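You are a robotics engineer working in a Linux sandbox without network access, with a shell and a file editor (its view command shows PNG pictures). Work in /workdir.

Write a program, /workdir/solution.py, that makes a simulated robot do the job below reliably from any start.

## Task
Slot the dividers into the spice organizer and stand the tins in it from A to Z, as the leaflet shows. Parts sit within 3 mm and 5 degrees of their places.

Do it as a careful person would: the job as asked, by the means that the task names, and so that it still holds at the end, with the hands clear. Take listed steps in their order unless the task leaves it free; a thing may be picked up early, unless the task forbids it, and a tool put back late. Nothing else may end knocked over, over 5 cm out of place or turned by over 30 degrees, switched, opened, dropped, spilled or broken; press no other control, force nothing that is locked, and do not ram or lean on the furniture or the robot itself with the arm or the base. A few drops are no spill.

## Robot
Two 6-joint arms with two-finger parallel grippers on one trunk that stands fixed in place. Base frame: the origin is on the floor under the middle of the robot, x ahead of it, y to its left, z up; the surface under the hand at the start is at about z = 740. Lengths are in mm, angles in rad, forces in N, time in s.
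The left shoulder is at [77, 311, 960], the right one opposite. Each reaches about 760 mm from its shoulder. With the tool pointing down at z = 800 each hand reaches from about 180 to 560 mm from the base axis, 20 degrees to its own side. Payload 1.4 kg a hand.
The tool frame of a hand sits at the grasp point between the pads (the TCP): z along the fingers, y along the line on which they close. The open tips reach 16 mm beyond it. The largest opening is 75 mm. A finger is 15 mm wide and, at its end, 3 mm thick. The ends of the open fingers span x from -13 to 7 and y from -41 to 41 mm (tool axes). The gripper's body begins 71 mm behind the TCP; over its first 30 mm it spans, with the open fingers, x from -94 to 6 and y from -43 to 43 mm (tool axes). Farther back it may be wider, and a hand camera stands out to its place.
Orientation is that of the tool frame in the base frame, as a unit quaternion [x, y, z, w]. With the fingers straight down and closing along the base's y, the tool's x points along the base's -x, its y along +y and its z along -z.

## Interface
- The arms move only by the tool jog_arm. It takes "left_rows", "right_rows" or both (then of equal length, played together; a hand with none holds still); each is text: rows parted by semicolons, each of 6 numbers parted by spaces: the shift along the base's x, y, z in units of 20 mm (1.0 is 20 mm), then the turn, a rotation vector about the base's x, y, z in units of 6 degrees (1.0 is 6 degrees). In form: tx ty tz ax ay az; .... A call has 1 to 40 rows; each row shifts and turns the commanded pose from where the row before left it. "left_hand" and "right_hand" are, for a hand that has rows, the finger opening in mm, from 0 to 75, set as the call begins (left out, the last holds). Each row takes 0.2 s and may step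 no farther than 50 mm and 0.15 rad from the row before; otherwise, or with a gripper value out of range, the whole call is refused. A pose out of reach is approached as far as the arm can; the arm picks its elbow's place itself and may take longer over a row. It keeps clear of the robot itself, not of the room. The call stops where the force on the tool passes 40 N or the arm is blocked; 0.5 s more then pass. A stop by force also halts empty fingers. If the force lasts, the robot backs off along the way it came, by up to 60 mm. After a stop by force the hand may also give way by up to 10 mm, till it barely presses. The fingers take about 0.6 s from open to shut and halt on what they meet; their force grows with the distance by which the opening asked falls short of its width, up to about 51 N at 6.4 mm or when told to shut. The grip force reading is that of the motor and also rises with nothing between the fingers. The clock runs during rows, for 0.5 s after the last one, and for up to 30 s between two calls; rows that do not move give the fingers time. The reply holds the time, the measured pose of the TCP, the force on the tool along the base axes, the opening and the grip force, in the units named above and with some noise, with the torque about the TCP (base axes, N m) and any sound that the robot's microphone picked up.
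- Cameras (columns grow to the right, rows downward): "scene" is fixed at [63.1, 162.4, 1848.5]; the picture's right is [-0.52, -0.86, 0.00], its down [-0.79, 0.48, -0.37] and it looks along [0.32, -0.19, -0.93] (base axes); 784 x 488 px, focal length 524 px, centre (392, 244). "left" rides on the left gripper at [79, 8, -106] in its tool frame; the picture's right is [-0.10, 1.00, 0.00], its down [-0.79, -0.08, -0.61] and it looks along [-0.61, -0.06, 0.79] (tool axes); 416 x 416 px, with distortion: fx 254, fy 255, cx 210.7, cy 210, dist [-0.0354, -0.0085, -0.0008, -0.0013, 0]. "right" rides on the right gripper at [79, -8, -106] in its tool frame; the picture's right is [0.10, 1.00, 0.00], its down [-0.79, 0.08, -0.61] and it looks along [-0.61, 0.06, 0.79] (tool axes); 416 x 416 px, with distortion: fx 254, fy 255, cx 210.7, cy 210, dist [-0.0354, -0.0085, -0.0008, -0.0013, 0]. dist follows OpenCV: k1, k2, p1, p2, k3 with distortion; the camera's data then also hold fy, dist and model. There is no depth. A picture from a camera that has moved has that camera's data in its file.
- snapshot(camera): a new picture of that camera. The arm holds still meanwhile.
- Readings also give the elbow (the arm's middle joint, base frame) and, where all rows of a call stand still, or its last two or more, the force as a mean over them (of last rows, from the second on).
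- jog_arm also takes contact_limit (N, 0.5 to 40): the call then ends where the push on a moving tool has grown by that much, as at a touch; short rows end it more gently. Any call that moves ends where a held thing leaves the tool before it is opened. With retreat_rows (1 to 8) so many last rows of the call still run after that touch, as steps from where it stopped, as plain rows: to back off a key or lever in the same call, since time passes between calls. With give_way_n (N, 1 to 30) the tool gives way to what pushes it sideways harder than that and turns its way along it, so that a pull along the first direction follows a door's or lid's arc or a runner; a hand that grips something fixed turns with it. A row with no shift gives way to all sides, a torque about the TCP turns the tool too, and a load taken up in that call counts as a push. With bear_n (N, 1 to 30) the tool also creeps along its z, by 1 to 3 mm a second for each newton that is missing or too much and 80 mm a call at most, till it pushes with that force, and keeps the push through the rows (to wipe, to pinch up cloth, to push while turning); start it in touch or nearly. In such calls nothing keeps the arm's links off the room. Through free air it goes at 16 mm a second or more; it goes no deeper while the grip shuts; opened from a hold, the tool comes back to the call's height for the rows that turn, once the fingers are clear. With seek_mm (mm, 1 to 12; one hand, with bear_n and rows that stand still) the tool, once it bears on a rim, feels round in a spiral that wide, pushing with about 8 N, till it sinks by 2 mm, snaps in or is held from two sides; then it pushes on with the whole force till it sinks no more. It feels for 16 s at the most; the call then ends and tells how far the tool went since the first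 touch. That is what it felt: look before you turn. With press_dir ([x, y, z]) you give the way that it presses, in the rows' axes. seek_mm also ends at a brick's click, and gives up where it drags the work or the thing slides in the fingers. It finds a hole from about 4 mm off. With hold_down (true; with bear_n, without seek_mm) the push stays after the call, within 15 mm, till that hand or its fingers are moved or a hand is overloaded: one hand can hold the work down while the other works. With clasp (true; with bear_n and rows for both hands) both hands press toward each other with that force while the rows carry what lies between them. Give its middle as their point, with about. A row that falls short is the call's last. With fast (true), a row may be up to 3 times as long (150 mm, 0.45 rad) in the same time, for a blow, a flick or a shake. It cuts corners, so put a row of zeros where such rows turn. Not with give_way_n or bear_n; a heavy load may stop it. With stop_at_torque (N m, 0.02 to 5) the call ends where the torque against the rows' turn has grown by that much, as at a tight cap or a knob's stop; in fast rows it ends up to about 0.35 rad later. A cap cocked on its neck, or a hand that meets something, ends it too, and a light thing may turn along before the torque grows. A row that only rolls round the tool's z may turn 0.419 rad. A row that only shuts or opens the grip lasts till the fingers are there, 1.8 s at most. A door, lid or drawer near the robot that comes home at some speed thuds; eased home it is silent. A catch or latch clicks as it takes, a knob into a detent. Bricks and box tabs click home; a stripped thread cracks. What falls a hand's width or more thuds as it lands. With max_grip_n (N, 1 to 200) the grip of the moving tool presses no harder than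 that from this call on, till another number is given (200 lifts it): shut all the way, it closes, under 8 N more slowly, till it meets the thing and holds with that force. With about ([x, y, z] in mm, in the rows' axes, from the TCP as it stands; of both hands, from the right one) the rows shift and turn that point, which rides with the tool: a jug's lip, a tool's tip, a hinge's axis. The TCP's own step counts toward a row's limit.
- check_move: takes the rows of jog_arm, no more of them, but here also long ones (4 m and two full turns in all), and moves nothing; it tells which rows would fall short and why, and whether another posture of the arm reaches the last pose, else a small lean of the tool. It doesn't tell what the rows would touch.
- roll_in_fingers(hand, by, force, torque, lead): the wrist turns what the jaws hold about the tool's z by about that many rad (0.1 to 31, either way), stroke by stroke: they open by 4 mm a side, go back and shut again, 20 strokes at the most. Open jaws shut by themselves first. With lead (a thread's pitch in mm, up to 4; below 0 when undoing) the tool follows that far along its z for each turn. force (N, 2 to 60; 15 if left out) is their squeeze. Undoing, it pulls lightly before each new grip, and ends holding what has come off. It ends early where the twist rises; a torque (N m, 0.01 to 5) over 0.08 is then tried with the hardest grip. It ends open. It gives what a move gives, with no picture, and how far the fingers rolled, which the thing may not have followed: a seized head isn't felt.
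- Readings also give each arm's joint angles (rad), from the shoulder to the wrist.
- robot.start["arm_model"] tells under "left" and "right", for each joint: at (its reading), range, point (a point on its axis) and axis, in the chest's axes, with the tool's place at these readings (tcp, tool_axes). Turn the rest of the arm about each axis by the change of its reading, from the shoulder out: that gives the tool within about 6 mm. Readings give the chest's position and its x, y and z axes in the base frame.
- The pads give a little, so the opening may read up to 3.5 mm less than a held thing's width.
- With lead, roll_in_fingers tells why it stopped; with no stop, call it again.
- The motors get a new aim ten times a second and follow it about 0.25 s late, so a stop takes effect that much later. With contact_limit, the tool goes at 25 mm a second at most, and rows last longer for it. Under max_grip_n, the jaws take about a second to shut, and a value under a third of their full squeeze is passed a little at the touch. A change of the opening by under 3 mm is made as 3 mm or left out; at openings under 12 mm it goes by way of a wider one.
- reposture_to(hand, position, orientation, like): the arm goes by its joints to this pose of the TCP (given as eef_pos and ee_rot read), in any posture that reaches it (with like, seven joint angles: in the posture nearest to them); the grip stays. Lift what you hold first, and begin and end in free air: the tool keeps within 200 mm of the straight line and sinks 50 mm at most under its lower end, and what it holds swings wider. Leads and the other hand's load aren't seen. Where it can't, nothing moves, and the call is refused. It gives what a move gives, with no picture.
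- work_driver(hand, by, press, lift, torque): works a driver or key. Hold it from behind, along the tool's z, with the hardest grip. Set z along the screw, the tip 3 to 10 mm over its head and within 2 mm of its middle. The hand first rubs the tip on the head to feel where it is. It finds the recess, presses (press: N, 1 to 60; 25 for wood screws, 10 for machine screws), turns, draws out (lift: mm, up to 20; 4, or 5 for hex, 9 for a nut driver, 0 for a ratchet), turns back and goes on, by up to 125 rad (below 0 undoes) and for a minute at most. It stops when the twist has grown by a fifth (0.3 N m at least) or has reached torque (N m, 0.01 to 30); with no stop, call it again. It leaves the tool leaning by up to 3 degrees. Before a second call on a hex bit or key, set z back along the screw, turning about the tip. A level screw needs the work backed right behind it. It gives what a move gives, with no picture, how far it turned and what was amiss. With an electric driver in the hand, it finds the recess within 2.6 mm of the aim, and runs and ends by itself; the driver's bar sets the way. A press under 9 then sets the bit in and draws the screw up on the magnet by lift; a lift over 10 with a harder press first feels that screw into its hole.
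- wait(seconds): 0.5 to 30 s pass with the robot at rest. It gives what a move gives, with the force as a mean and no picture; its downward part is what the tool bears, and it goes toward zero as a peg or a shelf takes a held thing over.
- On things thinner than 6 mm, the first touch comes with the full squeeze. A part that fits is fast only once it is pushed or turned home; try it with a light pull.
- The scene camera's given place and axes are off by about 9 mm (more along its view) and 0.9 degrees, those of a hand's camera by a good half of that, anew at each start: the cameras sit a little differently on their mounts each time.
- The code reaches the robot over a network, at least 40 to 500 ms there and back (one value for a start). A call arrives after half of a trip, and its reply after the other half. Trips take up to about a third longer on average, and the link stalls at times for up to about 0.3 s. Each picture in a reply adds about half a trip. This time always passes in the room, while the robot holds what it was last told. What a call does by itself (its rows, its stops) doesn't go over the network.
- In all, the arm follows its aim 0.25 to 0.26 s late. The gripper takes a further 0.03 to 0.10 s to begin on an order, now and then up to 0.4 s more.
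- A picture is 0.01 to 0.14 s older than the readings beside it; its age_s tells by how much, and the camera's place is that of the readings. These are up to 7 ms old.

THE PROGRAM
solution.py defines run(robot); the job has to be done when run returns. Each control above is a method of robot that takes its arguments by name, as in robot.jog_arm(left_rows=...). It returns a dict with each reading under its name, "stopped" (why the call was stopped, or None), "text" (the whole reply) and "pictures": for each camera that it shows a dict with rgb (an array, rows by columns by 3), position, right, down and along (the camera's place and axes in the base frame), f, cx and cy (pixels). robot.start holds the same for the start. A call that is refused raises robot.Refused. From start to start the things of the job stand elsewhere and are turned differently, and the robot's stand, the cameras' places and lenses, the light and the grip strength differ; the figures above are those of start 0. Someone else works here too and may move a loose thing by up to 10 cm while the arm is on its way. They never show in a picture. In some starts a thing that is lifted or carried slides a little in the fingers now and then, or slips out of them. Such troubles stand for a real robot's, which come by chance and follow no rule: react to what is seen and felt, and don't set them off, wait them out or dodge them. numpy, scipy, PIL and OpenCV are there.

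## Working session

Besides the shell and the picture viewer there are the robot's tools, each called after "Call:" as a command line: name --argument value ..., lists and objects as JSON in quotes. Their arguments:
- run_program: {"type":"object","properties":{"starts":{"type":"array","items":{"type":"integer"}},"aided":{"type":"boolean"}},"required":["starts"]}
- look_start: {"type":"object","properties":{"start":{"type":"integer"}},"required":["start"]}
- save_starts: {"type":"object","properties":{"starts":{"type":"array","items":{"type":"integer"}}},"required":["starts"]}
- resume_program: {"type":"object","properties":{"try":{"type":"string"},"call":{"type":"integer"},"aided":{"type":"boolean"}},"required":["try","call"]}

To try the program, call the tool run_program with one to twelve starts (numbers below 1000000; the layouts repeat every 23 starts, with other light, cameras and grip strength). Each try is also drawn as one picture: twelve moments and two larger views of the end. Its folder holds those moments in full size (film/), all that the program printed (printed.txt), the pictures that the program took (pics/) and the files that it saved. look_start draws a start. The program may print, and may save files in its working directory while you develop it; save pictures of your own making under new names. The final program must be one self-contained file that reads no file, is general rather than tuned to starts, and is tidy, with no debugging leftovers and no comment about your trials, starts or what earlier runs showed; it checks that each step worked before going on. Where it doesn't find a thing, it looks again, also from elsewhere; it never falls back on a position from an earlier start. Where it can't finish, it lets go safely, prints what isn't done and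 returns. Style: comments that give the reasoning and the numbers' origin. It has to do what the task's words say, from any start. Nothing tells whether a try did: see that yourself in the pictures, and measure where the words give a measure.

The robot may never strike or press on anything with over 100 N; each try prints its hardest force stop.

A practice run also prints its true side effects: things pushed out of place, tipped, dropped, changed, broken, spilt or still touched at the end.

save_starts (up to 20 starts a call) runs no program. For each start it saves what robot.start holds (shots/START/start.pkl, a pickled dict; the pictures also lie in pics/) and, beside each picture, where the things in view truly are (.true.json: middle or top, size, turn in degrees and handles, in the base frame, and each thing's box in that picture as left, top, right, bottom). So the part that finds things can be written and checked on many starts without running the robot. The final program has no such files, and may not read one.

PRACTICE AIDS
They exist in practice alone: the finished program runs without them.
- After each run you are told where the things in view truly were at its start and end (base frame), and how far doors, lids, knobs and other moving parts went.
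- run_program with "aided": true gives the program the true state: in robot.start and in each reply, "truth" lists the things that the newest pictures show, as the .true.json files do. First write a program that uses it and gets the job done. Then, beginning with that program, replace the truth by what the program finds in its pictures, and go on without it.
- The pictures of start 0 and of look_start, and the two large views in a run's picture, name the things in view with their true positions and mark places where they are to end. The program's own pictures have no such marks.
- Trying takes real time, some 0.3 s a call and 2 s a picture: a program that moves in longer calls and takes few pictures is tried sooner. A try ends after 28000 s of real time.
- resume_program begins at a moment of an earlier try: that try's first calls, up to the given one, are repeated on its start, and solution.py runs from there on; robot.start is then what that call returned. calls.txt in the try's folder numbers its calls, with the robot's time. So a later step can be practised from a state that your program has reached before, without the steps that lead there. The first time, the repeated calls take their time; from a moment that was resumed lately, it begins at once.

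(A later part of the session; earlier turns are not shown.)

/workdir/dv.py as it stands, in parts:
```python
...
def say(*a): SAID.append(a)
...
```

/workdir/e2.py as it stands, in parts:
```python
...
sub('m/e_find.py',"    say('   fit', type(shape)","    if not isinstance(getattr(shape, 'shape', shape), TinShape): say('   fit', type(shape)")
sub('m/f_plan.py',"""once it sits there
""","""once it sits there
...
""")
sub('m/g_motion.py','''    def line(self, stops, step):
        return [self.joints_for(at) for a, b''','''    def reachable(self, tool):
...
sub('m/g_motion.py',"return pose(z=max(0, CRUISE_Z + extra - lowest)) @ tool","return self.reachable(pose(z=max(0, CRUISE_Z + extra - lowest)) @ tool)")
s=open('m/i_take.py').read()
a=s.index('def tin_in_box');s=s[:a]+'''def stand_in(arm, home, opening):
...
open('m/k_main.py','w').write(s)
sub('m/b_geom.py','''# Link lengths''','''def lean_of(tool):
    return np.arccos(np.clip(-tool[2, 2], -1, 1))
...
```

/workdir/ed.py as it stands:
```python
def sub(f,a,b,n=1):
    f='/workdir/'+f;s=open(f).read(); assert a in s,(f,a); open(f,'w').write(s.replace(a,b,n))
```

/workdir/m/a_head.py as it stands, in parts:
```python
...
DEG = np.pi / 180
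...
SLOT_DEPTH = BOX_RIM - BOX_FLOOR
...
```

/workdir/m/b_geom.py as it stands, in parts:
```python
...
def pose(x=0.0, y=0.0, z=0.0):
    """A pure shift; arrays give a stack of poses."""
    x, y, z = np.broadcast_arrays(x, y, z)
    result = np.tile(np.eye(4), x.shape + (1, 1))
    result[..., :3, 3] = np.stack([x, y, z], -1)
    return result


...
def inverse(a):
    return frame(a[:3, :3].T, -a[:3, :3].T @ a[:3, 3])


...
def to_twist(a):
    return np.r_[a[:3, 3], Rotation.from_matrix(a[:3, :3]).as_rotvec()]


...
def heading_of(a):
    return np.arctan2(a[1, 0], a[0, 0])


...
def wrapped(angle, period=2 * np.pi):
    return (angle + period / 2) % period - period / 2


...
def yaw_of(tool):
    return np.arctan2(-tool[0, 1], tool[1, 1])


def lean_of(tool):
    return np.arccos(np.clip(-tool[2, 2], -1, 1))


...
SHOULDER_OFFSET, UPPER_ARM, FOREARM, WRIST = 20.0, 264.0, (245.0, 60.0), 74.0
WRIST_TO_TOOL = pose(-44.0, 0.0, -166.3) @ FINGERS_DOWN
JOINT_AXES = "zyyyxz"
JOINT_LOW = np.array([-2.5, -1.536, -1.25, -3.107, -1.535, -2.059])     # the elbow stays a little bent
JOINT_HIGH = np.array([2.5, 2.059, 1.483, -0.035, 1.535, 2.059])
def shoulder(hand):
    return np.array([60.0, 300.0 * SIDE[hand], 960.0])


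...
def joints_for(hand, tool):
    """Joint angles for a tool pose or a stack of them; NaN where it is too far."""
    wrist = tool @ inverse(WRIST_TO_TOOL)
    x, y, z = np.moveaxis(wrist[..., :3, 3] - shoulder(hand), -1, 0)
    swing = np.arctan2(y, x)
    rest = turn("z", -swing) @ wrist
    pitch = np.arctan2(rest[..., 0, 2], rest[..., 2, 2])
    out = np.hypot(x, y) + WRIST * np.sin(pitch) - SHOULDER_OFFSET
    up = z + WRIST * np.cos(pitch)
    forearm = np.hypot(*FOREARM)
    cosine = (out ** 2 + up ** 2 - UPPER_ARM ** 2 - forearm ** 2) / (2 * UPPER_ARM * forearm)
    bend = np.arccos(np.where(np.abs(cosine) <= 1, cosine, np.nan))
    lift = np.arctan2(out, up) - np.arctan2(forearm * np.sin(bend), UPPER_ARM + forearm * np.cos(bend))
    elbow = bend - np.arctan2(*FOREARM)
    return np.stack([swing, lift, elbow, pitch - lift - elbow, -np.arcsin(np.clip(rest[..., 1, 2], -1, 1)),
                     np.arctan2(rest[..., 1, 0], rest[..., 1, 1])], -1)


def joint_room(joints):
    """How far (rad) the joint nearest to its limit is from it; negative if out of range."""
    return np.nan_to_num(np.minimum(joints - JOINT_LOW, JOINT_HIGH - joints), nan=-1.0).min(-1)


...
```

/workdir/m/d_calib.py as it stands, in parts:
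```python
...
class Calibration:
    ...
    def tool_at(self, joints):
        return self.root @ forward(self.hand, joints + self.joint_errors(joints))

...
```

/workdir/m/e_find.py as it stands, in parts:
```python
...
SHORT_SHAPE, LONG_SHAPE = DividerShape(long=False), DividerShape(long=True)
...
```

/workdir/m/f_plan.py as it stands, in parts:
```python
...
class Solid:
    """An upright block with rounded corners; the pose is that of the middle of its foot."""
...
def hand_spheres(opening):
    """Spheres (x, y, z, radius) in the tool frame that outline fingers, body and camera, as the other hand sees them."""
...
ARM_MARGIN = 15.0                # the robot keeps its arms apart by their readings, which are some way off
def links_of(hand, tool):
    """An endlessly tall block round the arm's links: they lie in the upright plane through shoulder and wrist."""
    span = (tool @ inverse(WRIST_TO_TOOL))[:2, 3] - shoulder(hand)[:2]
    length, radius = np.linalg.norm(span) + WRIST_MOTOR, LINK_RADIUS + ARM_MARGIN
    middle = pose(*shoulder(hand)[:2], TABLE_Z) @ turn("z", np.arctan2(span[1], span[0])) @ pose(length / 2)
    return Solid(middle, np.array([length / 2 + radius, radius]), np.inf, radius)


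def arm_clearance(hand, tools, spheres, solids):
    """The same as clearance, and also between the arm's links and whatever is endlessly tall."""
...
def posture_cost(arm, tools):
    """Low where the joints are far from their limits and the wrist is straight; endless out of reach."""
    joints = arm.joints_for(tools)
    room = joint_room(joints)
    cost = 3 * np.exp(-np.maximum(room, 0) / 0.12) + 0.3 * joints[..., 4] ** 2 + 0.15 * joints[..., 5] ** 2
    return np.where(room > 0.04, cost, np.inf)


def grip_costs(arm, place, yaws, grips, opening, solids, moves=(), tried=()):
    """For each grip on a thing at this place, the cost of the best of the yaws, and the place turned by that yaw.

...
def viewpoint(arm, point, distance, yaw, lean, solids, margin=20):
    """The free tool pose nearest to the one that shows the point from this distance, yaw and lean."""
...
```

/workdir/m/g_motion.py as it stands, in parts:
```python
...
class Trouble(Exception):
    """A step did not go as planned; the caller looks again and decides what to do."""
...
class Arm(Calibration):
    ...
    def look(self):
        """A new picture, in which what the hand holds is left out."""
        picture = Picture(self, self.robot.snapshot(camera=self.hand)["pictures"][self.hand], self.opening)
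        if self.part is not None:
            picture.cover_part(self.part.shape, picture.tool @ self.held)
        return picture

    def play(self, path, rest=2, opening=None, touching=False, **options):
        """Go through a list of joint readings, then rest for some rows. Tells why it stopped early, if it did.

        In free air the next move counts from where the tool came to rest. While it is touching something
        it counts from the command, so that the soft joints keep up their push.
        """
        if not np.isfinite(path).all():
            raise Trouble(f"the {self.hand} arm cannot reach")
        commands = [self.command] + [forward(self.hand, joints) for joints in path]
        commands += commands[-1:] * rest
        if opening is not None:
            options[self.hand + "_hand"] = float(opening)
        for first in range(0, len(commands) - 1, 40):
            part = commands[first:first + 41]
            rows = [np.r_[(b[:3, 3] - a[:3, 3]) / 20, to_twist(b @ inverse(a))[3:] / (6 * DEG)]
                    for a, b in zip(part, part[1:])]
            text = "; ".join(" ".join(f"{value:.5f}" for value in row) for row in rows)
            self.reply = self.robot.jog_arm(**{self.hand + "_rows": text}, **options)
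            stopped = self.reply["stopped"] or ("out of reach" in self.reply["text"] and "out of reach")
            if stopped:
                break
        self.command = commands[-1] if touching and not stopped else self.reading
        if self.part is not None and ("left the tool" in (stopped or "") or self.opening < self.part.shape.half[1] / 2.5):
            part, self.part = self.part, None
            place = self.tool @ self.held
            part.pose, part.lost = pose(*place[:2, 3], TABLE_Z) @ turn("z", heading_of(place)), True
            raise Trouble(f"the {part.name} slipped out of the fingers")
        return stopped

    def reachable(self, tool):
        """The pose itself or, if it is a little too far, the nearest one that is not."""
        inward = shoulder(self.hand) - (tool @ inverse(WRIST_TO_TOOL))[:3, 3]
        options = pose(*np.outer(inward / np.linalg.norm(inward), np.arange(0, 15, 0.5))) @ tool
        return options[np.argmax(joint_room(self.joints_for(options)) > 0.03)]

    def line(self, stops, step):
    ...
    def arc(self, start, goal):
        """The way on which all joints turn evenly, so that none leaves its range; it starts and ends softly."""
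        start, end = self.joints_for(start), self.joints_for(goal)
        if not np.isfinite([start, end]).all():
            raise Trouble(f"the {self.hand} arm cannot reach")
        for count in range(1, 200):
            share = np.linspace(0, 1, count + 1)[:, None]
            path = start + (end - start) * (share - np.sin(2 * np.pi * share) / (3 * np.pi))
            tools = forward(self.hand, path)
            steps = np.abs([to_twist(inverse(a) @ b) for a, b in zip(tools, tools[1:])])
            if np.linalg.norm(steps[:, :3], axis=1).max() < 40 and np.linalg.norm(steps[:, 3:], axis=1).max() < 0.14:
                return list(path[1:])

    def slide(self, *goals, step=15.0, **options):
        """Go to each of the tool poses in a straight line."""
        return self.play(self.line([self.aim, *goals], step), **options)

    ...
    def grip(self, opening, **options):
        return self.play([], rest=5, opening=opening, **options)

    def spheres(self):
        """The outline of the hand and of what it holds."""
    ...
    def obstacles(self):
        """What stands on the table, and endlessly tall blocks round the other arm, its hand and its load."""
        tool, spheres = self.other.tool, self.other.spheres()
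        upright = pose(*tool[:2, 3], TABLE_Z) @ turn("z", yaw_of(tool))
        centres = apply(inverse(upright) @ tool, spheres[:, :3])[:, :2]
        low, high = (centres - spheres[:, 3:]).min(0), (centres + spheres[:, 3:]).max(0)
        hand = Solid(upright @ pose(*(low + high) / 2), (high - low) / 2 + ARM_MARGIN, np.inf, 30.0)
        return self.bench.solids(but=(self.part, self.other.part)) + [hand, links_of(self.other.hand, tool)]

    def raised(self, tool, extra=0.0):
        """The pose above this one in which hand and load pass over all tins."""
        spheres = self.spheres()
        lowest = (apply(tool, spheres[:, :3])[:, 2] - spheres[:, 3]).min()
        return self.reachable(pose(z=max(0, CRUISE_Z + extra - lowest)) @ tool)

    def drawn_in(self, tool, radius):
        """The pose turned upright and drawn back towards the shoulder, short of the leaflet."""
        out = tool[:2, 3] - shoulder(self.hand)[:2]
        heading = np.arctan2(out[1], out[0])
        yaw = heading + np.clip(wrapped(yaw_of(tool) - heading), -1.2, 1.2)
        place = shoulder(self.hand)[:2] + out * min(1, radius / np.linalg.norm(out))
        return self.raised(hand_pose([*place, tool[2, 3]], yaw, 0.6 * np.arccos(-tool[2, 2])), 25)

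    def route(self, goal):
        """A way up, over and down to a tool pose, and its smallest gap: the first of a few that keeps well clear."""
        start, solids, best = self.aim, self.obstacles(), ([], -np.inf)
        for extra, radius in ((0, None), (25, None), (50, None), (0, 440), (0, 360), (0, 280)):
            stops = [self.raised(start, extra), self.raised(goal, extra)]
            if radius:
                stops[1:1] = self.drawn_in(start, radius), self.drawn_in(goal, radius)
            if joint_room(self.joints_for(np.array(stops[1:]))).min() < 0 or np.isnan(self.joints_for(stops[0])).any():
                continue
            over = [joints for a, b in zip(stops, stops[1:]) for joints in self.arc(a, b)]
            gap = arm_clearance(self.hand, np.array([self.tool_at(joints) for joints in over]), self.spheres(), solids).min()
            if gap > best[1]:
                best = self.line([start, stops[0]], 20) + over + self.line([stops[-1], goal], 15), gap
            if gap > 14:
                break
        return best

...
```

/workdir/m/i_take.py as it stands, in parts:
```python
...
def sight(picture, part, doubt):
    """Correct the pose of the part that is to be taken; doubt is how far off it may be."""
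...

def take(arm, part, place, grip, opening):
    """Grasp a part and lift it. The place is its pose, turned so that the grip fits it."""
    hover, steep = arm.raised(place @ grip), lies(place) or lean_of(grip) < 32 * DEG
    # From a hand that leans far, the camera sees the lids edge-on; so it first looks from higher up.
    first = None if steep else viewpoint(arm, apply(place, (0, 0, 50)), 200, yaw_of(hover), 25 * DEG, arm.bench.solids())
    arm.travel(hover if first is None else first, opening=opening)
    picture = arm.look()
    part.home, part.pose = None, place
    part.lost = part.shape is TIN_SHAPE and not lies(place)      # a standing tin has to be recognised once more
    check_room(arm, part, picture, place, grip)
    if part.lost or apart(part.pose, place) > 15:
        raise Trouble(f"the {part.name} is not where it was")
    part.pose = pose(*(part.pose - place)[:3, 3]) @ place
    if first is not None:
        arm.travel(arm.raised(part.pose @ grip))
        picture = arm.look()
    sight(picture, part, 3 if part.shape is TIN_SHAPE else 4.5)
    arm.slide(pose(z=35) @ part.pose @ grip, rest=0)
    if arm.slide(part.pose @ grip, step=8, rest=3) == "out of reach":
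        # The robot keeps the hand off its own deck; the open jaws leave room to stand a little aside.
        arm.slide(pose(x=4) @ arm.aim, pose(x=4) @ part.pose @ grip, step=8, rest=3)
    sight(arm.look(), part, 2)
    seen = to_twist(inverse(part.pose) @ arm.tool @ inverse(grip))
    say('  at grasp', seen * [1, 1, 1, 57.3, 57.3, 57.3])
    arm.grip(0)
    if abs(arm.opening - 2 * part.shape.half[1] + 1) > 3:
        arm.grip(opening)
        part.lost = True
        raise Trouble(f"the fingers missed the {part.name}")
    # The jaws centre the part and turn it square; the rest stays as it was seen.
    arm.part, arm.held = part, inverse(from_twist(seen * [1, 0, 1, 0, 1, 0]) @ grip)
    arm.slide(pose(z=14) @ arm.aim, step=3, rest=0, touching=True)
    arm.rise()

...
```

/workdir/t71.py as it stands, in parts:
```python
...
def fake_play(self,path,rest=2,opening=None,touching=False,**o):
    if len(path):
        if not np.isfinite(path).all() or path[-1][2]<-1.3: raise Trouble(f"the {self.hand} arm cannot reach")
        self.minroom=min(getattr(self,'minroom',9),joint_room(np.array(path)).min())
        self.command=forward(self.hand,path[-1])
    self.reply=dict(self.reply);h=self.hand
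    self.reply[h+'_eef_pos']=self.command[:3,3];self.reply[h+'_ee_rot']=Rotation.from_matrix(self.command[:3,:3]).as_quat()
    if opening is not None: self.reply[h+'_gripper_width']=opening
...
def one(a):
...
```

Call:
run_program --starts '[4,14]' --aided true

```text
start 4: the program ran to its end; ended at 128 s after 72 calls; force stops 2, the hardest at 40 N; side effects: none; picture: runs/042_start4/film.png
truly, at the start (base frame, mm): spice organizer middle [431.0, -103.0, 764.0], turned 81.0 degrees; short divider middle [320.0, -390.0, 764.0], turned -90.0 degrees; short divider middle [356.0, -390.0, 764.0], turned -90.0 degrees; short divider middle [392.0, -390.0, 764.0], turned -90.0 degrees; short divider middle [428.0, -390.0, 764.0], turned -90.0 degrees; short divider middle [464.0, -390.0, 764.0], turned -90.0 degrees; long divider middle [462.0, -498.0, 764.0], turned 0.0 degrees; anise tin middle [369.0, 284.0, 779.0], turned -118.0 degrees; basil tin middle [595.0, -92.0, 775.0], turned -18.0 degrees; chili tin middle [548.0, -333.0, 779.0], turned -135.0 degrees; dill tin middle [503.0, 240.0, 779.0], turned 123.0 degrees; fennel tin middle [583.0, -567.0, 775.0], turned 173.0 degrees; ginger tin middle [356.0, 407.0, 775.0], turned 148.0 degrees; mace tin middle [289.0, -130.0, 775.0], turned -152.0 degrees; nutmeg tin middle [504.0, -651.0, 775.0], turned -77.0 degrees; oregano tin middle [430.0, 143.0, 779.0], turned 26.0 degrees
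truly, at the end (base frame, mm): spice organizer middle [431.0, -103.0, 764.0], turned 81.0 degrees; short divider middle [320.0, -390.0, 764.0], turned -90.0 degrees; short divider middle [356.0, -390.0, 764.0], turned -90.0 degrees; short divider middle [392.0, -390.0, 764.0], turned -90.0 degrees; short divider middle [428.0, -390.0, 764.0], turned -90.0 degrees; short divider middle [464.0, -390.0, 764.0], turned -90.0 degrees; long divider middle [462.0, -498.0, 764.0], turned 0.0 degrees; anise tin middle [369.0, 284.0, 779.0], turned -118.0 degrees; basil tin middle [595.0, -92.0, 775.0], turned -18.0 degrees; chili tin middle [548.0, -333.0, 779.0], turned -135.0 degrees; dill tin middle [503.0, 240.0, 779.0], turned 123.0 degrees; fennel tin middle [583.0, -567.0, 775.0], turned 173.0 degrees; ginger tin middle [356.0, 407.0, 775.0], turned 148.0 degrees; mace tin middle [289.0, -130.0, 775.0], turned -152.0 degrees; nutmeg tin middle [504.0, -651.0, 775.0], turned -77.0 degrees; oregano tin middle [430.0, 143.0, 779.0], turned 26.0 degrees

start 14: the program ran to its end; ended at 125 s after 72 calls; force stops 0; side effects: none; picture: runs/042_start14/film.png
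truly, at the start (base frame, mm): spice organizer middle [510.0, -19.0, 764.0], turned -91.0 degrees; short divider middle [353.0, -329.0, 764.0], turned -90.0 degrees; short divider middle [389.0, -329.0, 764.0], turned -90.0 degrees; short divider middle [425.0, -329.0, 764.0], turned -90.0 degrees; short divider middle [461.0, -329.0, 764.0], turned -90.0 degrees; short divider middle [497.0, -329.0, 764.0], turned -90.0 degrees; long divider middle [495.0, -437.0, 764.0], turned 0.0 degrees; anise tin middle [440.0, 226.0, 779.0], turned 20.0 degrees; basil tin middle [350.0, -35.0, 775.0], turned 82.0 degrees; chili tin middle [363.0, -108.0, 775.0], turned -123.0 degrees; dill tin middle [466.0, 334.0, 779.0], turned 29.0 degrees; fennel tin middle [811.0, -310.0, 775.0], turned 85.0 degrees; ginger tin middle [355.0, 111.0, 775.0], turned -129.0 degrees; mace tin middle [665.0, 33.0, 775.0], turned 177.0 degrees; nutmeg tin middle [397.0, -183.0, 775.0], turned -155.0 degrees; oregano tin middle [545.0, 363.0, 779.0], turned -153.0 degrees
truly, at the end (base frame, mm): spice organizer middle [510.0, -19.0, 764.0], turned -91.0 degrees; short divider middle [353.0, -329.0, 764.0], turned -90.0 degrees; short divider middle [389.0, -329.0, 764.0], turned -90.0 degrees; short divider middle [425.0, -329.0, 764.0], turned -90.0 degrees; short divider middle [461.0, -329.0, 764.0], turned -90.0 degrees; short divider middle [497.0, -329.0, 764.0], turned -90.0 degrees; long divider middle [495.0, -437.0, 764.0], turned 0.0 degrees; anise tin middle [440.0, 226.0, 779.0], turned 20.0 degrees; basil tin middle [350.0, -35.0, 775.0], turned 82.0 degrees; chili tin middle [363.0, -108.0, 775.0], turned -123.0 degrees; dill tin middle [466.0, 334.0, 779.0], turned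 29.0 degrees; fennel tin middle [811.0, -310.0, 775.0], turned 85.0 degrees; ginger tin middle [355.0, 111.0, 775.0], turned -129.0 degrees; mace tin middle [665.0, 33.0, 775.0], turned 177.0 degrees; nutmeg tin middle [397.0, -183.0, 775.0], turned -155.0 degrees; oregano tin middle [545.0, 363.0, 779.0], turned -153.0 degrees
```

```bash
cd /workdir && grep -v '^!!' runs/042_start4/log.txt | sed 's/  */ /g' | cut -c1-260; grep '^!!' runs/042_start4/log.txt | cut -c1-100; echo; grep -v '^!!' runs/042_start14/log.txt | sed 's/  */ /g' | cut -c1-260
```

```text
left 0.6 [707. 364. 908.] arr: b0.60 F-4 lag[1. 2.] | dn10: b0.69 F8 lag[-2. -3.] | dn8: b0.76 F2 lag[1. 2.] | up3: b0.72 F4 lag[ 1. -2.] | up12: b0.60 F1 lag[-1. 0.] | in: b0.69 F-1 lag[-1. -2.] | out: b0.60 F-6 lag[1. 3.]
left 0.45 [717. 365. 909.] arr: b0.46 F-7 lag[-0. 0.] | dn10: b0.55 F-8 lag[-1. -1.] | dn8: b0.64 F5 lag[-1. -2.] | up3: b0.59 F-3 lag[2. 2.] | up12: b0.48 F-3 lag[-0. 2.] | in: b0.54 F7 lag[-2. -4.] | out: b0.48 F-7 lag[2. 4.]
left 0.35 [722. 365. 910.] arr: b0.35 F-9 lag[1. 1.] | dn10: b0.49 F6 lag[-3. -5.] | dn8: b0.57 F-2 lag[0. 1.] | up3: b0.54 F-2 lag[ 1. -1.] | up12: b0.35 F-7 lag[-0. 0.] | in: b0.46 F7 lag[1. 1.] | out: b0.36 F-6 lag[0. 1.]
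left 0.28 [725. 366. 911.] arr: b0.33 F-7 lag[-0. 1.] | dn10: b0.42 F6 lag[-2. -2.] | dn8: b0.52 F1 lag[-0. -0.] | up3: b0.49 F10 lag[3. 3.] | up12: b0.33 F-1 lag[-2. -3.] | in: b0.41 F7 lag[-0. -1.] | out: b0.34 F-6 lag[2. 2.]
left 0.2 [727. 366. 911.] arr:STOP b0.30 F6 lag[-24. -59.] | dn10: b0.40 F3 lag[-3. -3.] | dn8: b0.50 F6 lag[-1. -4.] | up3: b0.41 F1 lag[2. 4.] | up12: b0.26 F-9 lag[-0. 0.] | in: b0.37 F10 lag[-2. -5.] | out:STOP b0.32 F-8 lag[-16. -47.]
right 0.6 [ 709. -340. 908.] arr: b0.58 F-5 lag[1. 1.] | dn10: b0.71 F5 lag[-1. 0.] | dn8: b0.74 F1 lag[-0. -1.] | up3: b0.74 F4 lag[-1. -3.] | up12: b0.61 F4 lag[-0. -0.] | in: b0.66 F5 lag[1. 0.] | out: b0.63 F-3 lag[-0. 3.]
right 0.45 [ 719. -341. 909.] arr: b0.43 F-4 lag[ 0. -0.] | dn10: b0.58 F6 lag[-2. -1.] | dn8: b0.62 F-5 lag[2. 1.] | up3: b0.61 F5 lag[ 0. -2.] | up12: b0.44 F-0 lag[-1. -0.] | in: b0.57 F5 lag[-1. -1.] | out: b0.44 F-5 lag[1. 3.]
right 0.35 [ 724. -341. 910.] arr: b0.33 F-3 lag[0. 1.] | dn10: b0.49 F2 lag[-1. -1.] | dn8: b0.58 F-0 lag[-1. 1.] | up3: b0.54 F1 lag[ 1. -3.] | up12: b0.35 F-7 lag[0. 1.] | in: b0.49 F4 lag[-1. -1.] | out: b0.35 F-1 lag[0. 3.]
right 0.28 [ 727. -341. 911.] arr: b0.22 F1 lag[ 0. -1.] | dn10: b0.44 F8 lag[ 0. -1.] | dn8: b0.54 F-0 lag[0. 4.] | up3: b0.48 F8 lag[ 1. -3.] | up12: b0.27 F2 lag[-0. -3.] | in: b0.43 F4 lag[0. 2.] | out: b0.29 F-1 lag[-0. 2.]
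right 0.2 [ 729. -341. 911.] arr: b0.24 F-4 lag[0. 0.] | dn10: b0.39 F9 lag[-1. -1.] | dn8: b0.48 F5 lag[ 0. -1.] | up3: b0.43 F-6 lag[ 1. -1.] | up12: b0.17 F1 lag[1. 4.] | in: b0.43 F-3 lag[-2. -5.] | out: b0.14 F1 lag[1. 7.]
!! stop 29 stopped in row 3 (left hand): the force on the tool passed its limit at 40 N (the reading
!! stop 35 stopped in row 4 (left hand): the force on the tool passed its limit at 40 N (the reading

left 0.6 [707. 364. 908.] arr: b0.60 F-4 lag[0. 1.] | dn10: b0.69 F8 lag[0. 1.] | dn8: b0.75 F-0 lag[ 0. -0.] | up3: b0.73 F-0 lag[ 0. -4.] | up12: b0.59 F5 lag[1. 3.] | in: b0.70 F4 lag[-2. -2.] | out: b0.59 F-5 lag[1. 3.]
left 0.45 [717. 365. 909.] arr: b0.45 F-6 lag[0. 0.] | dn10: b0.57 F5 lag[-1. -3.] | dn8: b0.63 F-0 lag[-1. 2.] | up3: b0.61 F10 lag[ 1. -2.] | up12: b0.47 F-11 lag[0. 2.] | in: b0.56 F-5 lag[-1. -4.] | out: b0.45 F-6 lag[2. 5.]
left 0.35 [722. 365. 910.] arr: b0.35 F8 lag[-0. -1.] | dn10: b0.48 F7 lag[-2. -4.] | dn8: b0.56 F-1 lag[2. 5.] | up3: b0.56 F-2 lag[-0. -4.] | up12: b0.36 F-8 lag[0. 6.] | in: b0.48 F6 lag[-1. -6.] | out: b0.34 F-11 lag[1. 3.]
left 0.28 [725. 366. 911.] arr: b0.31 F-6 lag[0. 1.] | dn10: b0.41 F-10 lag[-1. -4.] | dn8: b0.52 F6 lag[ 1. -0.] | up3: b0.49 F0 lag[1. 1.] | up12: b0.31 F-2 lag[-1. 1.] | in: b0.44 F-8 lag[-0. -1.] | out: b0.24 F-7 lag[1. 2.]
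left 0.2 [727. 366. 911.] arr: b0.20 F-6 lag[0. 1.] | dn10: b0.40 F8 lag[-1. -0.] | dn8: b0.49 F-1 lag[-1. -0.] | up3: b0.44 F-6 lag[2. 0.] | up12: b0.21 F-8 lag[ 1. -1.] | in: b0.42 F7 lag[-2. 0.] | out: b0.21 F5 lag[-2. -7.]
right 0.6 [ 709. -340. 908.] arr: b0.59 F-5 lag[0. 1.] | dn10: b0.69 F1 lag[-0. -0.] | dn8: b0.75 F0 lag[-1. 0.] | up3: b0.72 F-0 lag[ 0. -4.] | up12: b0.61 F-1 lag[1. 0.] | in: b0.69 F5 lag[-2. -0.] | out: b0.62 F-5 lag[1. 3.]
right 0.45 [ 719. -341. 909.] arr: b0.43 F-4 lag[1. 1.] | dn10: b0.57 F6 lag[-1. -3.] | dn8: b0.64 F1 lag[1. 2.] | up3: b0.62 F-0 lag[ 0. -3.] | up12: b0.43 F-2 lag[0. 3.] | in: b0.56 F0 lag[-1. -3.] | out: b0.46 F-3 lag[1. 3.]
right 0.35 [ 724. -341. 910.] arr: b0.34 F-6 lag[ 1. -0.] | dn10: b0.48 F4 lag[-1. -1.] | dn8: b0.57 F2 lag[-0. -0.] | up3: b0.53 F2 lag[ 0. -2.] | up12: b0.36 F-1 lag[0. 3.] | in: b0.50 F5 lag[-1. -3.] | out: b0.34 F-5 lag[1. 4.]
right 0.28 [ 727. -341. 911.] arr: b0.29 F-5 lag[0. 1.] | dn10: b0.45 F5 lag[-2. -4.] | dn8: b0.50 F-1 lag[1. 4.] | up3: b0.49 F-8 lag[ 0. -3.] | up12: b0.26 F-3 lag[1. 3.] | in: b0.45 F5 lag[-2. -3.] | out: b0.30 F5 lag[-0. -1.]
right 0.2 [ 729. -341. 911.] arr: b0.16 F-4 lag[1. 3.] | dn10: b0.42 F7 lag[-1. -2.] | dn8: b0.49 F1 lag[-0. 1.] | up3: b0.44 F10 lag[1. 0.] | up12: b0.22 F-5 lag[-0. 2.] | in: b0.39 F5 lag[-1. -5.] | out: b0.18 F-4 lag[1. 5.]
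```

```bash
cd /workdir && cat ed.py && cat > t75.py <<'E'
import glob,re,numpy as np
np.set_printoptions(precision=1,suppress=True,linewidth=150)
R={}
for f in sorted(glob.glob('runs/0[34]*/log.txt')):
    name=''
    for l in open(f):
        if l.startswith('PLAN'): name='tin' if ' tin ' in l else 'div'
        if 'at grasp' in l:
            v=[float(x) for x in re.findall(r'-?\d+\.?\d*(?:e-?\d+)?',l)]
            R.setdefault(name,[]).append(v)
for k,v in R.items():
    v=np.array(v);print(k,len(v));print(np.percentile(abs(v),[50,90,97,99,100],axis=0))
E
python t75.py
```

```text
def sub(f,a,b,n=1):
    f='/workdir/'+f;s=open(f).read(); assert a in s,(f,a); open(f,'w').write(s.replace(a,b,n))
div 84
[[1.2 0.5 1.2 0.1 0.1 0.2]
 [2.1 1.2 2.4 0.2 0.3 0.5]
 [2.5 1.5 3.2 0.3 0.3 0.6]
 [2.6 1.7 3.6 0.4 0.4 0.6]
 [2.9 2.3 3.8 0.5 0.5 0.7]]
tin 121
[[ 0.8  0.8  0.8  0.1  0.1  0.1]
 [ 2.4  2.   2.1  0.2  0.3  0.3]
 [ 3.5  2.4  3.6  0.4  0.5  0.4]
 [ 6.2  2.8  4.3  0.4  0.6  0.4]
 [ 9.   3.  20.5  0.5  1.8  0.9]]
```

```bash
cd /workdir && cat > /tmp/e.py <<'E'
import sys; sys.path.insert(0,'/workdir')
from ed import sub
sub('m/b_geom.py','''"""Joint angles for a tool pose or a stack of them; NaN where it is too far."""''','''"""Joint angles for a tool pose or a stack of them; where it is too far, the arm points at it."""''')
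sub('m/b_geom.py','''    bend = np.arccos(np.where(np.abs(cosine) <= 1, cosine, np.nan))
''','''    bend = np.arccos(np.clip(cosine, -1, 1))
''')
sub('m/b_geom.py','''    elbow = bend - np.arctan2(*FOREARM)
''','''    elbow = bend + STRAIGHT_ELBOW
''')
sub('m/b_geom.py','''JOINT_AXES = "zyyyxz"
''','''STRAIGHT_ELBOW = -np.arctan2(*FOREARM)
JOINT_AXES = "zyyyxz"
''')
sub('m/b_geom.py','''    return np.nan_to_num(np.minimum(joints - JOINT_LOW, JOINT_HIGH - joints), nan=-1.0).min(-1)''','''    return np.minimum(joints - JOINT_LOW, JOINT_HIGH - joints).min(-1)''')
sub('m/f_plan.py','''    """Low where the joints are far from their limits and the wrist is straight; endless out of reach."""
    joints = arm.joints_for(tools)
    room = joint_room(joints)
    cost = 3 * np.exp(-np.maximum(room, 0) / 0.12) + 0.3 * joints[..., 4] ** 2 + 0.15 * joints[..., 5] ** 2
''','''    """Low where the joints are far from their limits and the wrist is straight; endless out of reach.

    Near full stretch a little friction in the elbow reads as a great force, which stops the arm.
    """
    joints = arm.joints_for(tools)
    room, bend = joint_room(joints), joints[..., 2] - STRAIGHT_ELBOW
    cost = (3 * np.exp(-np.maximum(room, 0) / 0.12) + 6 * np.exp(-(bend / 0.4) ** 2)
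            + 0.3 * joints[..., 4] ** 2 + 0.15 * joints[..., 5] ** 2)
''')
sub('m/g_motion.py','''        if not np.isfinite(path).all():
            raise Trouble(f"the {self.hand} arm cannot reach")
''','')
sub('m/g_motion.py','''        """The pose itself or, if it is a little too far, the nearest one that is not."""
        inward = shoulder(self.hand) - (tool @ inverse(WRIST_TO_TOOL))[:3, 3]
        options = pose(*np.outer(inward / np.linalg.norm(inward), np.arange(0, 15, 0.5))) @ tool
        return options[np.argmax(joint_room(self.joints_for(options)) > 0.03)]
''','''        """The pose itself or, if it is a little too far, the nearest one that leaves 5 mm of reach to spare."""
        inward = shoulder(self.hand) - (tool @ inverse(WRIST_TO_TOOL))[:3, 3]
        options = pose(*np.outer(inward / np.linalg.norm(inward), np.arange(0, 25, 0.5))) @ tool
        joints = self.joints_for(options)
        return options[np.argmax((joint_room(joints) > 0.03) & (joints[:, 2] > STRAIGHT_ELBOW + 0.28))]
''')
sub('m/g_motion.py','''        if not np.isfinite([start, end]).all():
            raise Trouble(f"the {self.hand} arm cannot reach")
''','')
sub('m/g_motion.py','''            if joint_room(self.joints_for(np.array(stops[1:]))).min() < 0 or np.isnan(self.joints_for(stops[0])).any():''','''            if joint_room(self.joints_for(np.array(stops[1:]))).min() < 0:''')
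sub('m/i_take.py','''    arm.slide(pose(z=35) @ part.pose @ grip, rest=0)
    if arm.slide(part.pose @ grip, step=8, rest=3) == "out of reach":
        # The robot keeps the hand off its own deck; the open jaws leave room to stand a little aside.
        arm.slide(pose(x=4) @ arm.aim, pose(x=4) @ part.pose @ grip, step=8, rest=3)
    sight(arm.look(), part, 2)
    seen = to_twist(inverse(part.pose) @ arm.tool @ inverse(grip))
    say('  at grasp', seen * [1, 1, 1, 57.3, 57.3, 57.3])
    arm.grip(0)
''','''    if posture_cost(arm, part.pose @ grip) > posture_cost(arm, place @ grip) + 1.5:
        raise Trouble(f"the {part.name} is harder to reach than it seemed")
    seen = approach(arm, part, grip)
    arm.grip(0)
''')
sub('m/i_take.py','''def take(arm, part, place, grip, opening):''','''def approach(arm, part, grip):
    """Lower the open fingers round a part. Returns the twist by which they are seen to miss the grip."""
    arm.slide(pose(z=35) @ part.pose @ grip, rest=0)
    for _ in range(3):
        if arm.slide(part.pose @ grip, step=8, rest=3) == "out of reach":
            # The robot keeps the hand off its own deck; the open jaws leave room to stand a little aside.
            arm.slide(pose(x=4) @ arm.aim, pose(x=4) @ part.pose @ grip, step=8, rest=3)
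        sight(arm.look(), part, 2)
        seen = to_twist(inverse(part.pose) @ arm.tool @ inverse(grip))
        say('  at grasp', seen * [1, 1, 1, 57.3, 57.3, 57.3])
        if np.abs(seen[:3]).max() < 7:           # half a pad's width
            return seen
    raise Trouble(f"the fingers do not get round the {part.name}")


def take(arm, part, place, grip, opening):''')
sub('t71.py','''        if not np.isfinite(path).all() or path[-1][2]<-1.3: raise''','''        if not np.isfinite(path).all() or np.array(path)[:,2].min()<-1.3: raise''')
E
python /tmp/e.py; grep -n "nan" m/*.py | cut -c1-140; time python t71.py '(6,13,4,14)' '(0,)'
```

```text
6/0 21s i4 room 0.26 lon:r10[the other hand cannot ge]r10[the other hand cannot ge]r10[the other hand cannot ge]r10>l20[the other hand 
13/0 25s i4 room 0.26 sho:r5>l5 lon:r20[the other hand cannot ge]r20[the other hand cannot ge]r20[the other hand cannot ge]r20>r20[the other hand 
4/0 9s i4 room 0.26 
14/0 11s i4 room 0.20 sho:r10>l20 fen:r73b0.32.r25
real	0m37.206s
user	1m3.325s
sys	0m4.031s
```

```bash
cd /workdir && cat > t76.py <<'E'
from t71 import *
import t71
def dbg(arm,slot,margin):
    if arm.part.shape is not LONG_SHAPE: return _pw(arm,slot,margin)
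    w=arm.other; print('holder',arm.hand,arm.tool[:3,3],yaw_of(arm.tool)/DEG,'slot',slot[:3,3],heading_of(slot)/DEG,'watcher at',w.tool[:3,3],yaw_of(w.tool)/DEG,'leaflet',arm.bench.leaflet[:3,3],heading_of(arm.bench.leaflet)/DEG)
    middle=slot[:3,3]+[0,0,SLOT_DEPTH+5]
    outward=np.arctan2(*(middle-shoulder(w.hand))[1::-1]);facing=outward+wrapped(heading_of(slot)+np.pi/2-outward,np.pi)
    for extra in (0,20,40):
        tool=viewpoint(w,middle,270+0.3*arm.part.shape.half[0],facing,25*DEG,w.obstacles(),margin+extra)
        if tool is None: print(None);continue
        print('view',tool[:3,3],yaw_of(tool)/DEG,lean_of(tool)/DEG,'facing',facing/DEG,'outward',outward/DEG,w.joints_for(tool))
        start,solids=w.aim,w.obstacles()
        for ex,radius in ((0,None),(50,None),(0,440),(0,360),(0,280)):
            stops=[w.raised(start,ex),w.raised(tool,ex)]
            if radius: stops[1:1]=w.drawn_in(start,radius),w.drawn_in(tool,radius)
            over=[j for a,b in zip(stops,stops[1:]) for j in w.arc(a,b)];T=np.array([w.tool_at(j) for j in over])
            g=[arm_clearance(w.hand,T,w.spheres(),[s]).min() for s in solids];k=np.argmin(g)
            at=arm_clearance(w.hand,T,w.spheres(),[solids[k]]).argmin()
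            print('  ',ex,radius,joint_room(w.joints_for(np.array(stops))).round(2),round(g[k]),k-len(solids),T[at][:3,3].round(),round(yaw_of(T[at])/DEG),at,len(T))
    raise SystemExit
_pw=post_watcher;t71.post_watcher=dbg
one((23+int(sys.argv[1]),0))
E
python t76.py 6; python t76.py 13
```

```text
holder right [346.69 -47.   837.39] 91.00000000000001 slot [347.  -65.  748.8] -89.0 watcher at [236.78 476.78 970.  ] 45.00000000000001 leaflet [ 573.66 -128.1   740.  ] 4.9201881684608475
view [177.32 -14.77 918.65] -18.999999999999986 45.0 facing 1.0000000000000142 outward -51.82198142871972 [-1.45  0.01  0.59 -1.01  0.69  0.97]
   0 None [0.26 0.85] -77 -2 [319. 131. 924.] 2 15 26
   50 None [0.26 0.85] -77 -2 [319. 131. 924.] 2 15 26
   0 440 [0.26 0.26 0.74 0.85] -94 -2 [305. 110. 929.] -1 16 30
   0 360 [0.26 0.26 0.74 0.85] -94 -2 [305. 110. 929.] -1 16 30
   0 280 [0.26 0.26 0.74 0.85] -61 -2 [274. 137. 930.] -1 14 27
view [160.18  -8.87 927.1 ] -18.999999999999986 45.0 facing 1.0000000000000142 outward -51.82198142871972 [-1.51 -0.02  0.58 -0.93  0.71  1.04]
   0 None [0.26 0.82] -76 -2 [312. 141. 931.] 3 14 25
   50 None [0.26 0.82] -76 -2 [312. 141. 931.] 3 14 25
   0 440 [0.26 0.26 0.69 0.82] -80 -2 [292. 108. 935.] -1 16 30
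   0 360 [0.26 0.26 0.69 0.82] -80 -2 [292. 108. 935.] -1 16 30
   0 280 [0.26 0.26 0.68 0.82] -59 -2 [280. 149. 938.] 2 14 28
view [143.04  -2.97 935.55] -18.999999999999986 45.0 facing 1.0000000000000142 outward -51.82198142871972 [-1.57 -0.04  0.56 -0.84  0.73  1.11]
   0 None [0.26 0.8 ] -63 -2 [300. 138. 937.] 4 14 25
   50 None [0.26 0.8 ] -63 -2 [300. 138. 937.] 4 14 25
   0 440 [0.26 0.26 0.64 0.8 ] -73 -2 [298. 136. 943.] 3 15 30
   0 360 [0.26 0.26 0.64 0.8 ] -73 -2 [298. 136. 943.] 3 15 30
   0 280 [0.26 0.26 0.63 0.8 ] -63 -2 [274. 142. 944.] 2 14 28
holder right [420.15   7.15 836.61] 91.99999999999999 slot [419.   40.  748.8] -88.0 watcher at [236.78 476.78 970.  ] 45.00000000000001 leaflet [665.38 -28.34 740.  ] -6.98327605639755
view [260.46  54.45 940.66] -7.999999999999984 37.5 facing 2.0000000000000155 outward -35.91333317176399 [-1.05 -0.1   0.56 -0.9   0.5   0.8 ]
   0 None [0.26 0.87] -59 -2 [343. 247. 945.] 14 10 20
   50 None [0.26 0.87] -59 -2 [343. 247. 945.] 14 10 20
   0 440 [0.26 0.26 0.65 0.87] -79 -2 [337. 207. 947.] 10 12 23
   0 360 [0.26 0.26 0.65 0.87] -79 -2 [337. 207. 947.] 10 12 23
   0 280 [0.26 0.26 0.65 0.87] -56 -2 [317. 229. 949.] 12 11 22
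view [243.76  56.8  951.4 ] -7.999999999999984 37.5 facing 2.0000000000000155 outward -35.91333317176399 [-1.1  -0.14  0.55 -0.83  0.52  0.85]
   0 None [0.26 0.79] -58 -2 [333. 242. 952.] 14 10 20
   50 None [0.26 0.79] -58 -2 [333. 242. 952.] 14 10 20
   0 440 [0.26 0.26 0.6  0.79] -68 -2 [326. 203. 955.] 10 12 23
   0 360 [0.26 0.26 0.6  0.79] -68 -2 [326. 203. 955.] 10 12 23
   0 280 [0.26 0.26 0.59 0.79] -58 -2 [314. 223. 956.] 12 11 22
view [249.34  86.98 951.4 ] -17.999999999999986 37.5 facing 2.0000000000000155 outward -35.91333317176399 [-0.99 -0.3   0.69 -0.93  0.39  0.57]
   0 None [0.26 0.79] -36 -2 [324. 236. 952.] 5 10 19
   50 None [0.26 0.79] -36 -2 [324. 236. 952.] 5 10 19
   0 440 [0.26 0.26 0.66 0.79] -50 -2 [323. 235. 956.] 5 11 22
   0 360 [0.26 0.26 0.66 0.79] -50 -2 [323. 235. 956.] 5 11 22
   0 280 [0.26 0.26 0.66 0.79] -53 -2 [315. 215. 955.] 2 11 21
```

```bash
cd /workdir && cat > /tmp/e.py <<'E'
import sys; sys.path.insert(0,'/workdir')
from ed import sub
sub('m/g_motion.py','''        """What stands on the table, and endlessly tall blocks round the other arm, its hand and its load."""
        tool, spheres = self.other.tool, self.other.spheres()
''','''        """What stands on the table, the other hand's load, and endlessly tall blocks round that hand and its arm."""
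        tool, spheres, load = self.other.tool, hand_spheres(self.other.opening), self.other.part
''')
sub('m/g_motion.py','''        return self.bench.solids(but=(self.part, self.other.part)) + [hand, links_of(self.other.hand, tool)]
''','''        solids = self.bench.solids(but=(self.part, load)) + [hand, links_of(self.other.hand, tool)]
        if load is not None:
            solids.append(Solid(tool @ self.other.held, load.shape.half + ARM_MARGIN, load.shape.height + ARM_MARGIN))
        return solids
''')
E
python /tmp/e.py; time python t71.py '(6,13)' '(0,1,2)'
```

```text
/workdir/m/g_motion.py:158: RuntimeWarning: invalid value encountered in arccos
  return self.raised(hand_pose([*place, tool[2, 3]], yaw, 0.6 * np.arccos(-tool[2, 2])), 25)
numpy/linalg/_linalg.py:2431: RuntimeWarning: invalid value encountered in det
  r = _umath_linalg.det(a, signature=signature)
multiprocessing.pool.RemoteTraceback: 
"""
Traceback (most recent call last):
  File "/workdir/t71.py", line 45, in one
    arm.travel(arm.raised(m.goal@m.grip));part.done=True;break
    ~~~~~~~~~~^^^^^^^^^^^^^^^^^^^^^^^^^^^
  File "/workdir/m/g_motion.py", line 179, in travel
    path, gap = self.route(goal)
                ~~~~~~~~~~^^^^^^
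  File "/workdir/m/g_motion.py", line 169, in route
    over = [joints for a, b in zip(stops, stops[1:]) for joints in self.arc(a, b)]
                                                                   ~~~~~~~~^^^^^^
  File "/workdir/m/g_motion.py", line 107, in arc
    steps = np.abs([to_twist(inverse(a) @ b) for a, b in zip(tools, tools[1:])])
                    ~~~~~~~~^^^^^^^^^^^^^^^^
  File "/workdir/m/b_geom.py", line 46, in to_twist
    return np.r_[a[:3, 3], Rotation.from_matrix(a[:3, :3]).as_rotvec()]
                           ~~~~~~~~~~~~~~~~~~~~^^^^^^^^^^^
  File "scipy/spatial/transform/_rotation.pyx", line 1159, in scipy.spatial.transform._rotation.Rotation.from_matrix
numpy.linalg.LinAlgError: SVD did not converge
"""

The above exception was the direct cause of the following exception:

Traceback (most recent call last):
  File "/workdir/t71.py", line 83, in <module>
    print('\n'.join(Pool(2).map(one,jobs,1)))
                    ~~~~~~~~~~~^^^^^^^^^^^^
numpy.linalg.LinAlgError: SVD did not converge

real	0m40.271s
user	1m11.462s
sys	0m5.939s
```

```bash
cd /workdir && sed -i 's/0.6 \* np.arccos(-tool\[2, 2\]))/0.6 * lean_of(tool))/' m/g_motion.py && grep -n -E "arccos|arcsin|sqrt|np.log" m/[a-y]*.py | grep -v say | cut -c1-170; time python t71.py '(6,13)' '(0,1,2)'
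```

```text
m/b_geom.py:87:    return np.arccos(np.clip(-tool[2, 2], -1, 1))
m/b_geom.py:131:    bend = np.arccos(np.clip(cosine, -1, 1))
m/b_geom.py:134:    return np.stack([swing, lift, elbow, pitch - lift - elbow, -np.arcsin(np.clip(rest[..., 1, 2], -1, 1)),
m/c_vision.py:175:        scatter = random.normal(size=(tries, 40)) @ (best - best.mean(0)) / np.sqrt(80)
m/c_vision.py:206:    logs = np.log(np.asarray(rgb, np.float32) + 6)
m/c_vision.py:335:        toward, grazing = np.arctan2(eye[1], eye[0]), np.arccos(min(1, self.RADIUS / np.hypot(*eye[:2])))
m/c_vision.py:342:            slant, normals = (outward + [0, 0, up]) / np.sqrt(2), np.cross(along, eye - core)
m/c_vision.py:345:            normals = np.where(np.abs(fit) > np.sqrt(0.5), normals * np.sign(fit), slant)
m/e_find.py:98:        total += weight * np.log(picture.sample(pixels, image) + 0.1)
m/e_find.py:129:    return table_grid(BAR_STEP, TABLE_Z + TRAY_FLOOR), np.sqrt(np.prod(layers, 0))
m/e_misc.py:5:    grey = cv2.GaussianBlur(np.log(picture.rgb.mean(2) + 15), (0, 0), 0.7)
m/e_tins.py:105:    contrast = np.log((lid[-count // 16:].mean() + 6) / (plain.mean() + 6))
m/e_tins.py:106:    misfit = hue_misfit(colour_ratios(plain)) + (np.log(np.maximum(contrast / known[:, 2], 0.1)) / 0.4) ** 2
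m/e_tins.py:114:        misfit += ((np.log(lightest / (side.mean() + 6)) - known[:, 3]) / 0.22) ** 2
6/0 23s i4 room 0.26 lon:r10[the other hand cannot ge]r10[the other hand cannot ge]r10[the other hand cannot ge]r10>l20[the other hand 
6/1 10s i4 room 0.24 
6/2 22s i4 room 0.22 lon:r10[the other hand cannot ge]r10[the other hand cannot ge]r10>l10[the other hand cannot ge]l10[the other hand 
13/0 11s i4 room 0.26 sho:r5>l5
13/1 10s i4 room 0.25 
13/2 11s i4 room 0.20 sho:r5>l10
real	0m45.116s
user	1m19.946s
sys	0m7.180s
```

```bash
cd /workdir && python t76.py 6
```

```text
holder right [346.69 -47.   837.39] 91.00000000000001 slot [347.  -65.  748.8] -89.0 watcher at [236.78 476.78 970.  ] 45.00000000000001 leaflet [ 573.66 -128.1   740.  ] 4.9201881684608475
view [177.32 -14.77 918.65] -18.999999999999986 45.0 facing 1.0000000000000142 outward -51.82198142871972 [-1.45  0.01  0.59 -1.01  0.69  0.97]
   0 None [0.26 0.85] -36 -3 [302. 100. 922.] -2 16 26
   50 None [0.26 0.85] -36 -3 [302. 100. 922.] -2 16 26
   0 440 [0.26 0.26 0.74 0.85] -54 -3 [287.  81. 927.] -4 17 30
   0 360 [0.26 0.26 0.74 0.85] -54 -3 [287.  81. 927.] -4 17 30
   0 280 [0.26 0.26 0.74 0.85] -10 -3 [254. 110. 927.] -5 15 27
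view [160.18  -8.87 927.1 ] -18.999999999999986 45.0 facing 1.0000000000000142 outward -51.82198142871972 [-1.51 -0.02  0.58 -0.93  0.71  1.04]
   0 None [0.26 0.82] -30 -3 [295. 109. 929.] 0 15 25
   50 None [0.26 0.82] -30 -3 [295. 109. 929.] 0 15 25
   0 440 [0.26 0.26 0.69 0.82] -45 -3 [272.  80. 933.] -4 17 30
   0 360 [0.26 0.26 0.69 0.82] -45 -3 [272.  80. 933.] -4 17 30
   0 280 [0.26 0.26 0.68 0.82] -11 -3 [261. 121. 935.] -2 15 28
view [143.04  -2.97 935.55] -18.999999999999986 45.0 facing 1.0000000000000142 outward -51.82198142871972 [-1.57 -0.04  0.56 -0.84  0.73  1.11]
   0 None [0.26 0.8 ] -21 -3 [281. 107. 936.] 0 15 25
   50 None [0.26 0.8 ] -21 -3 [281. 107. 936.] 0 15 25
   0 440 [0.26 0.26 0.64 0.8 ] -34 -3 [279. 106. 942.] -1 16 30
   0 360 [0.26 0.26 0.64 0.8 ] -34 -3 [279. 106. 942.] -1 16 30
   0 280 [0.26 0.26 0.63 0.8 ] -12 -3 [254. 114. 942.] -2 15 28
```

```bash
cd /workdir && sed -i 's/(0, 440), (0, 360), (0, 280)):/(0, 440), (0, 360), (0, 280), (0, 220)):/' m/g_motion.py && sed -i 's/(0,360),(0,280))/(0,280),(0,220),(0,180))/; s/(0,None),(50,None),(0,440),//' t76.py && python t76.py 6; time python t71.py '(6,)' '(0,1,2,3,4,5)'
```

```text
holder right [346.69 -47.   837.39] 91.00000000000001 slot [347.  -65.  748.8] -89.0 watcher at [236.78 476.78 970.  ] 45.00000000000001 leaflet [ 573.66 -128.1   740.  ] 4.9201881684608475
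view [177.32 -14.77 918.65] -18.999999999999986 45.0 facing 1.0000000000000142 outward -51.82198142871972 [-1.45  0.01  0.59 -1.01  0.69  0.97]
   0 280 [0.26 0.26 0.74 0.85] -10 -3 [254. 110. 927.] -5 15 27
   0 220 [0.26 0.26 0.67 0.85] 25 -2 [177. -15. 919.] -19 23 24
   0 180 [0.26 0.24 0.58 0.85] -1 -5 [224. 242. 941.] 10 9 24
view [160.18  -8.87 927.1 ] -18.999999999999986 45.0 facing 1.0000000000000142 outward -51.82198142871972 [-1.51 -0.02  0.58 -0.93  0.71  1.04]
   0 280 [0.26 0.26 0.68 0.82] -11 -3 [261. 121. 935.] -2 15 28
   0 220 [0.26 0.26 0.61 0.82] 35 -5 [272. 266. 950.] 16 9 24
   0 180 [0.26 0.24 0.53 0.82] 5 -5 [227. 257. 948.] 13 9 24
view [143.04  -2.97 935.55] -18.999999999999986 45.0 facing 1.0000000000000142 outward -51.82198142871972 [-1.57 -0.04  0.56 -0.84  0.73  1.11]
   0 280 [0.26 0.26 0.63 0.8 ] -12 -3 [254. 114. 942.] -2 15 28
   0 220 [0.26 0.26 0.56 0.8 ] 39 -5 [270. 261. 954.] 16 9 24
   0 180 [0.26 0.24 0.47 0.8 ] 10 -5 [226. 253. 952.] 13 9 24
6/0 10s i4 room 0.26 
6/1 10s i4 room 0.24 
6/2 10s i4 room 0.22 
6/3 9s i4 room 0.22 
6/4 11s i4 room 0.15 
6/5 12s i4 room 0.26 
real	0m31.653s
user	0m54.995s
sys	0m6.807s
```

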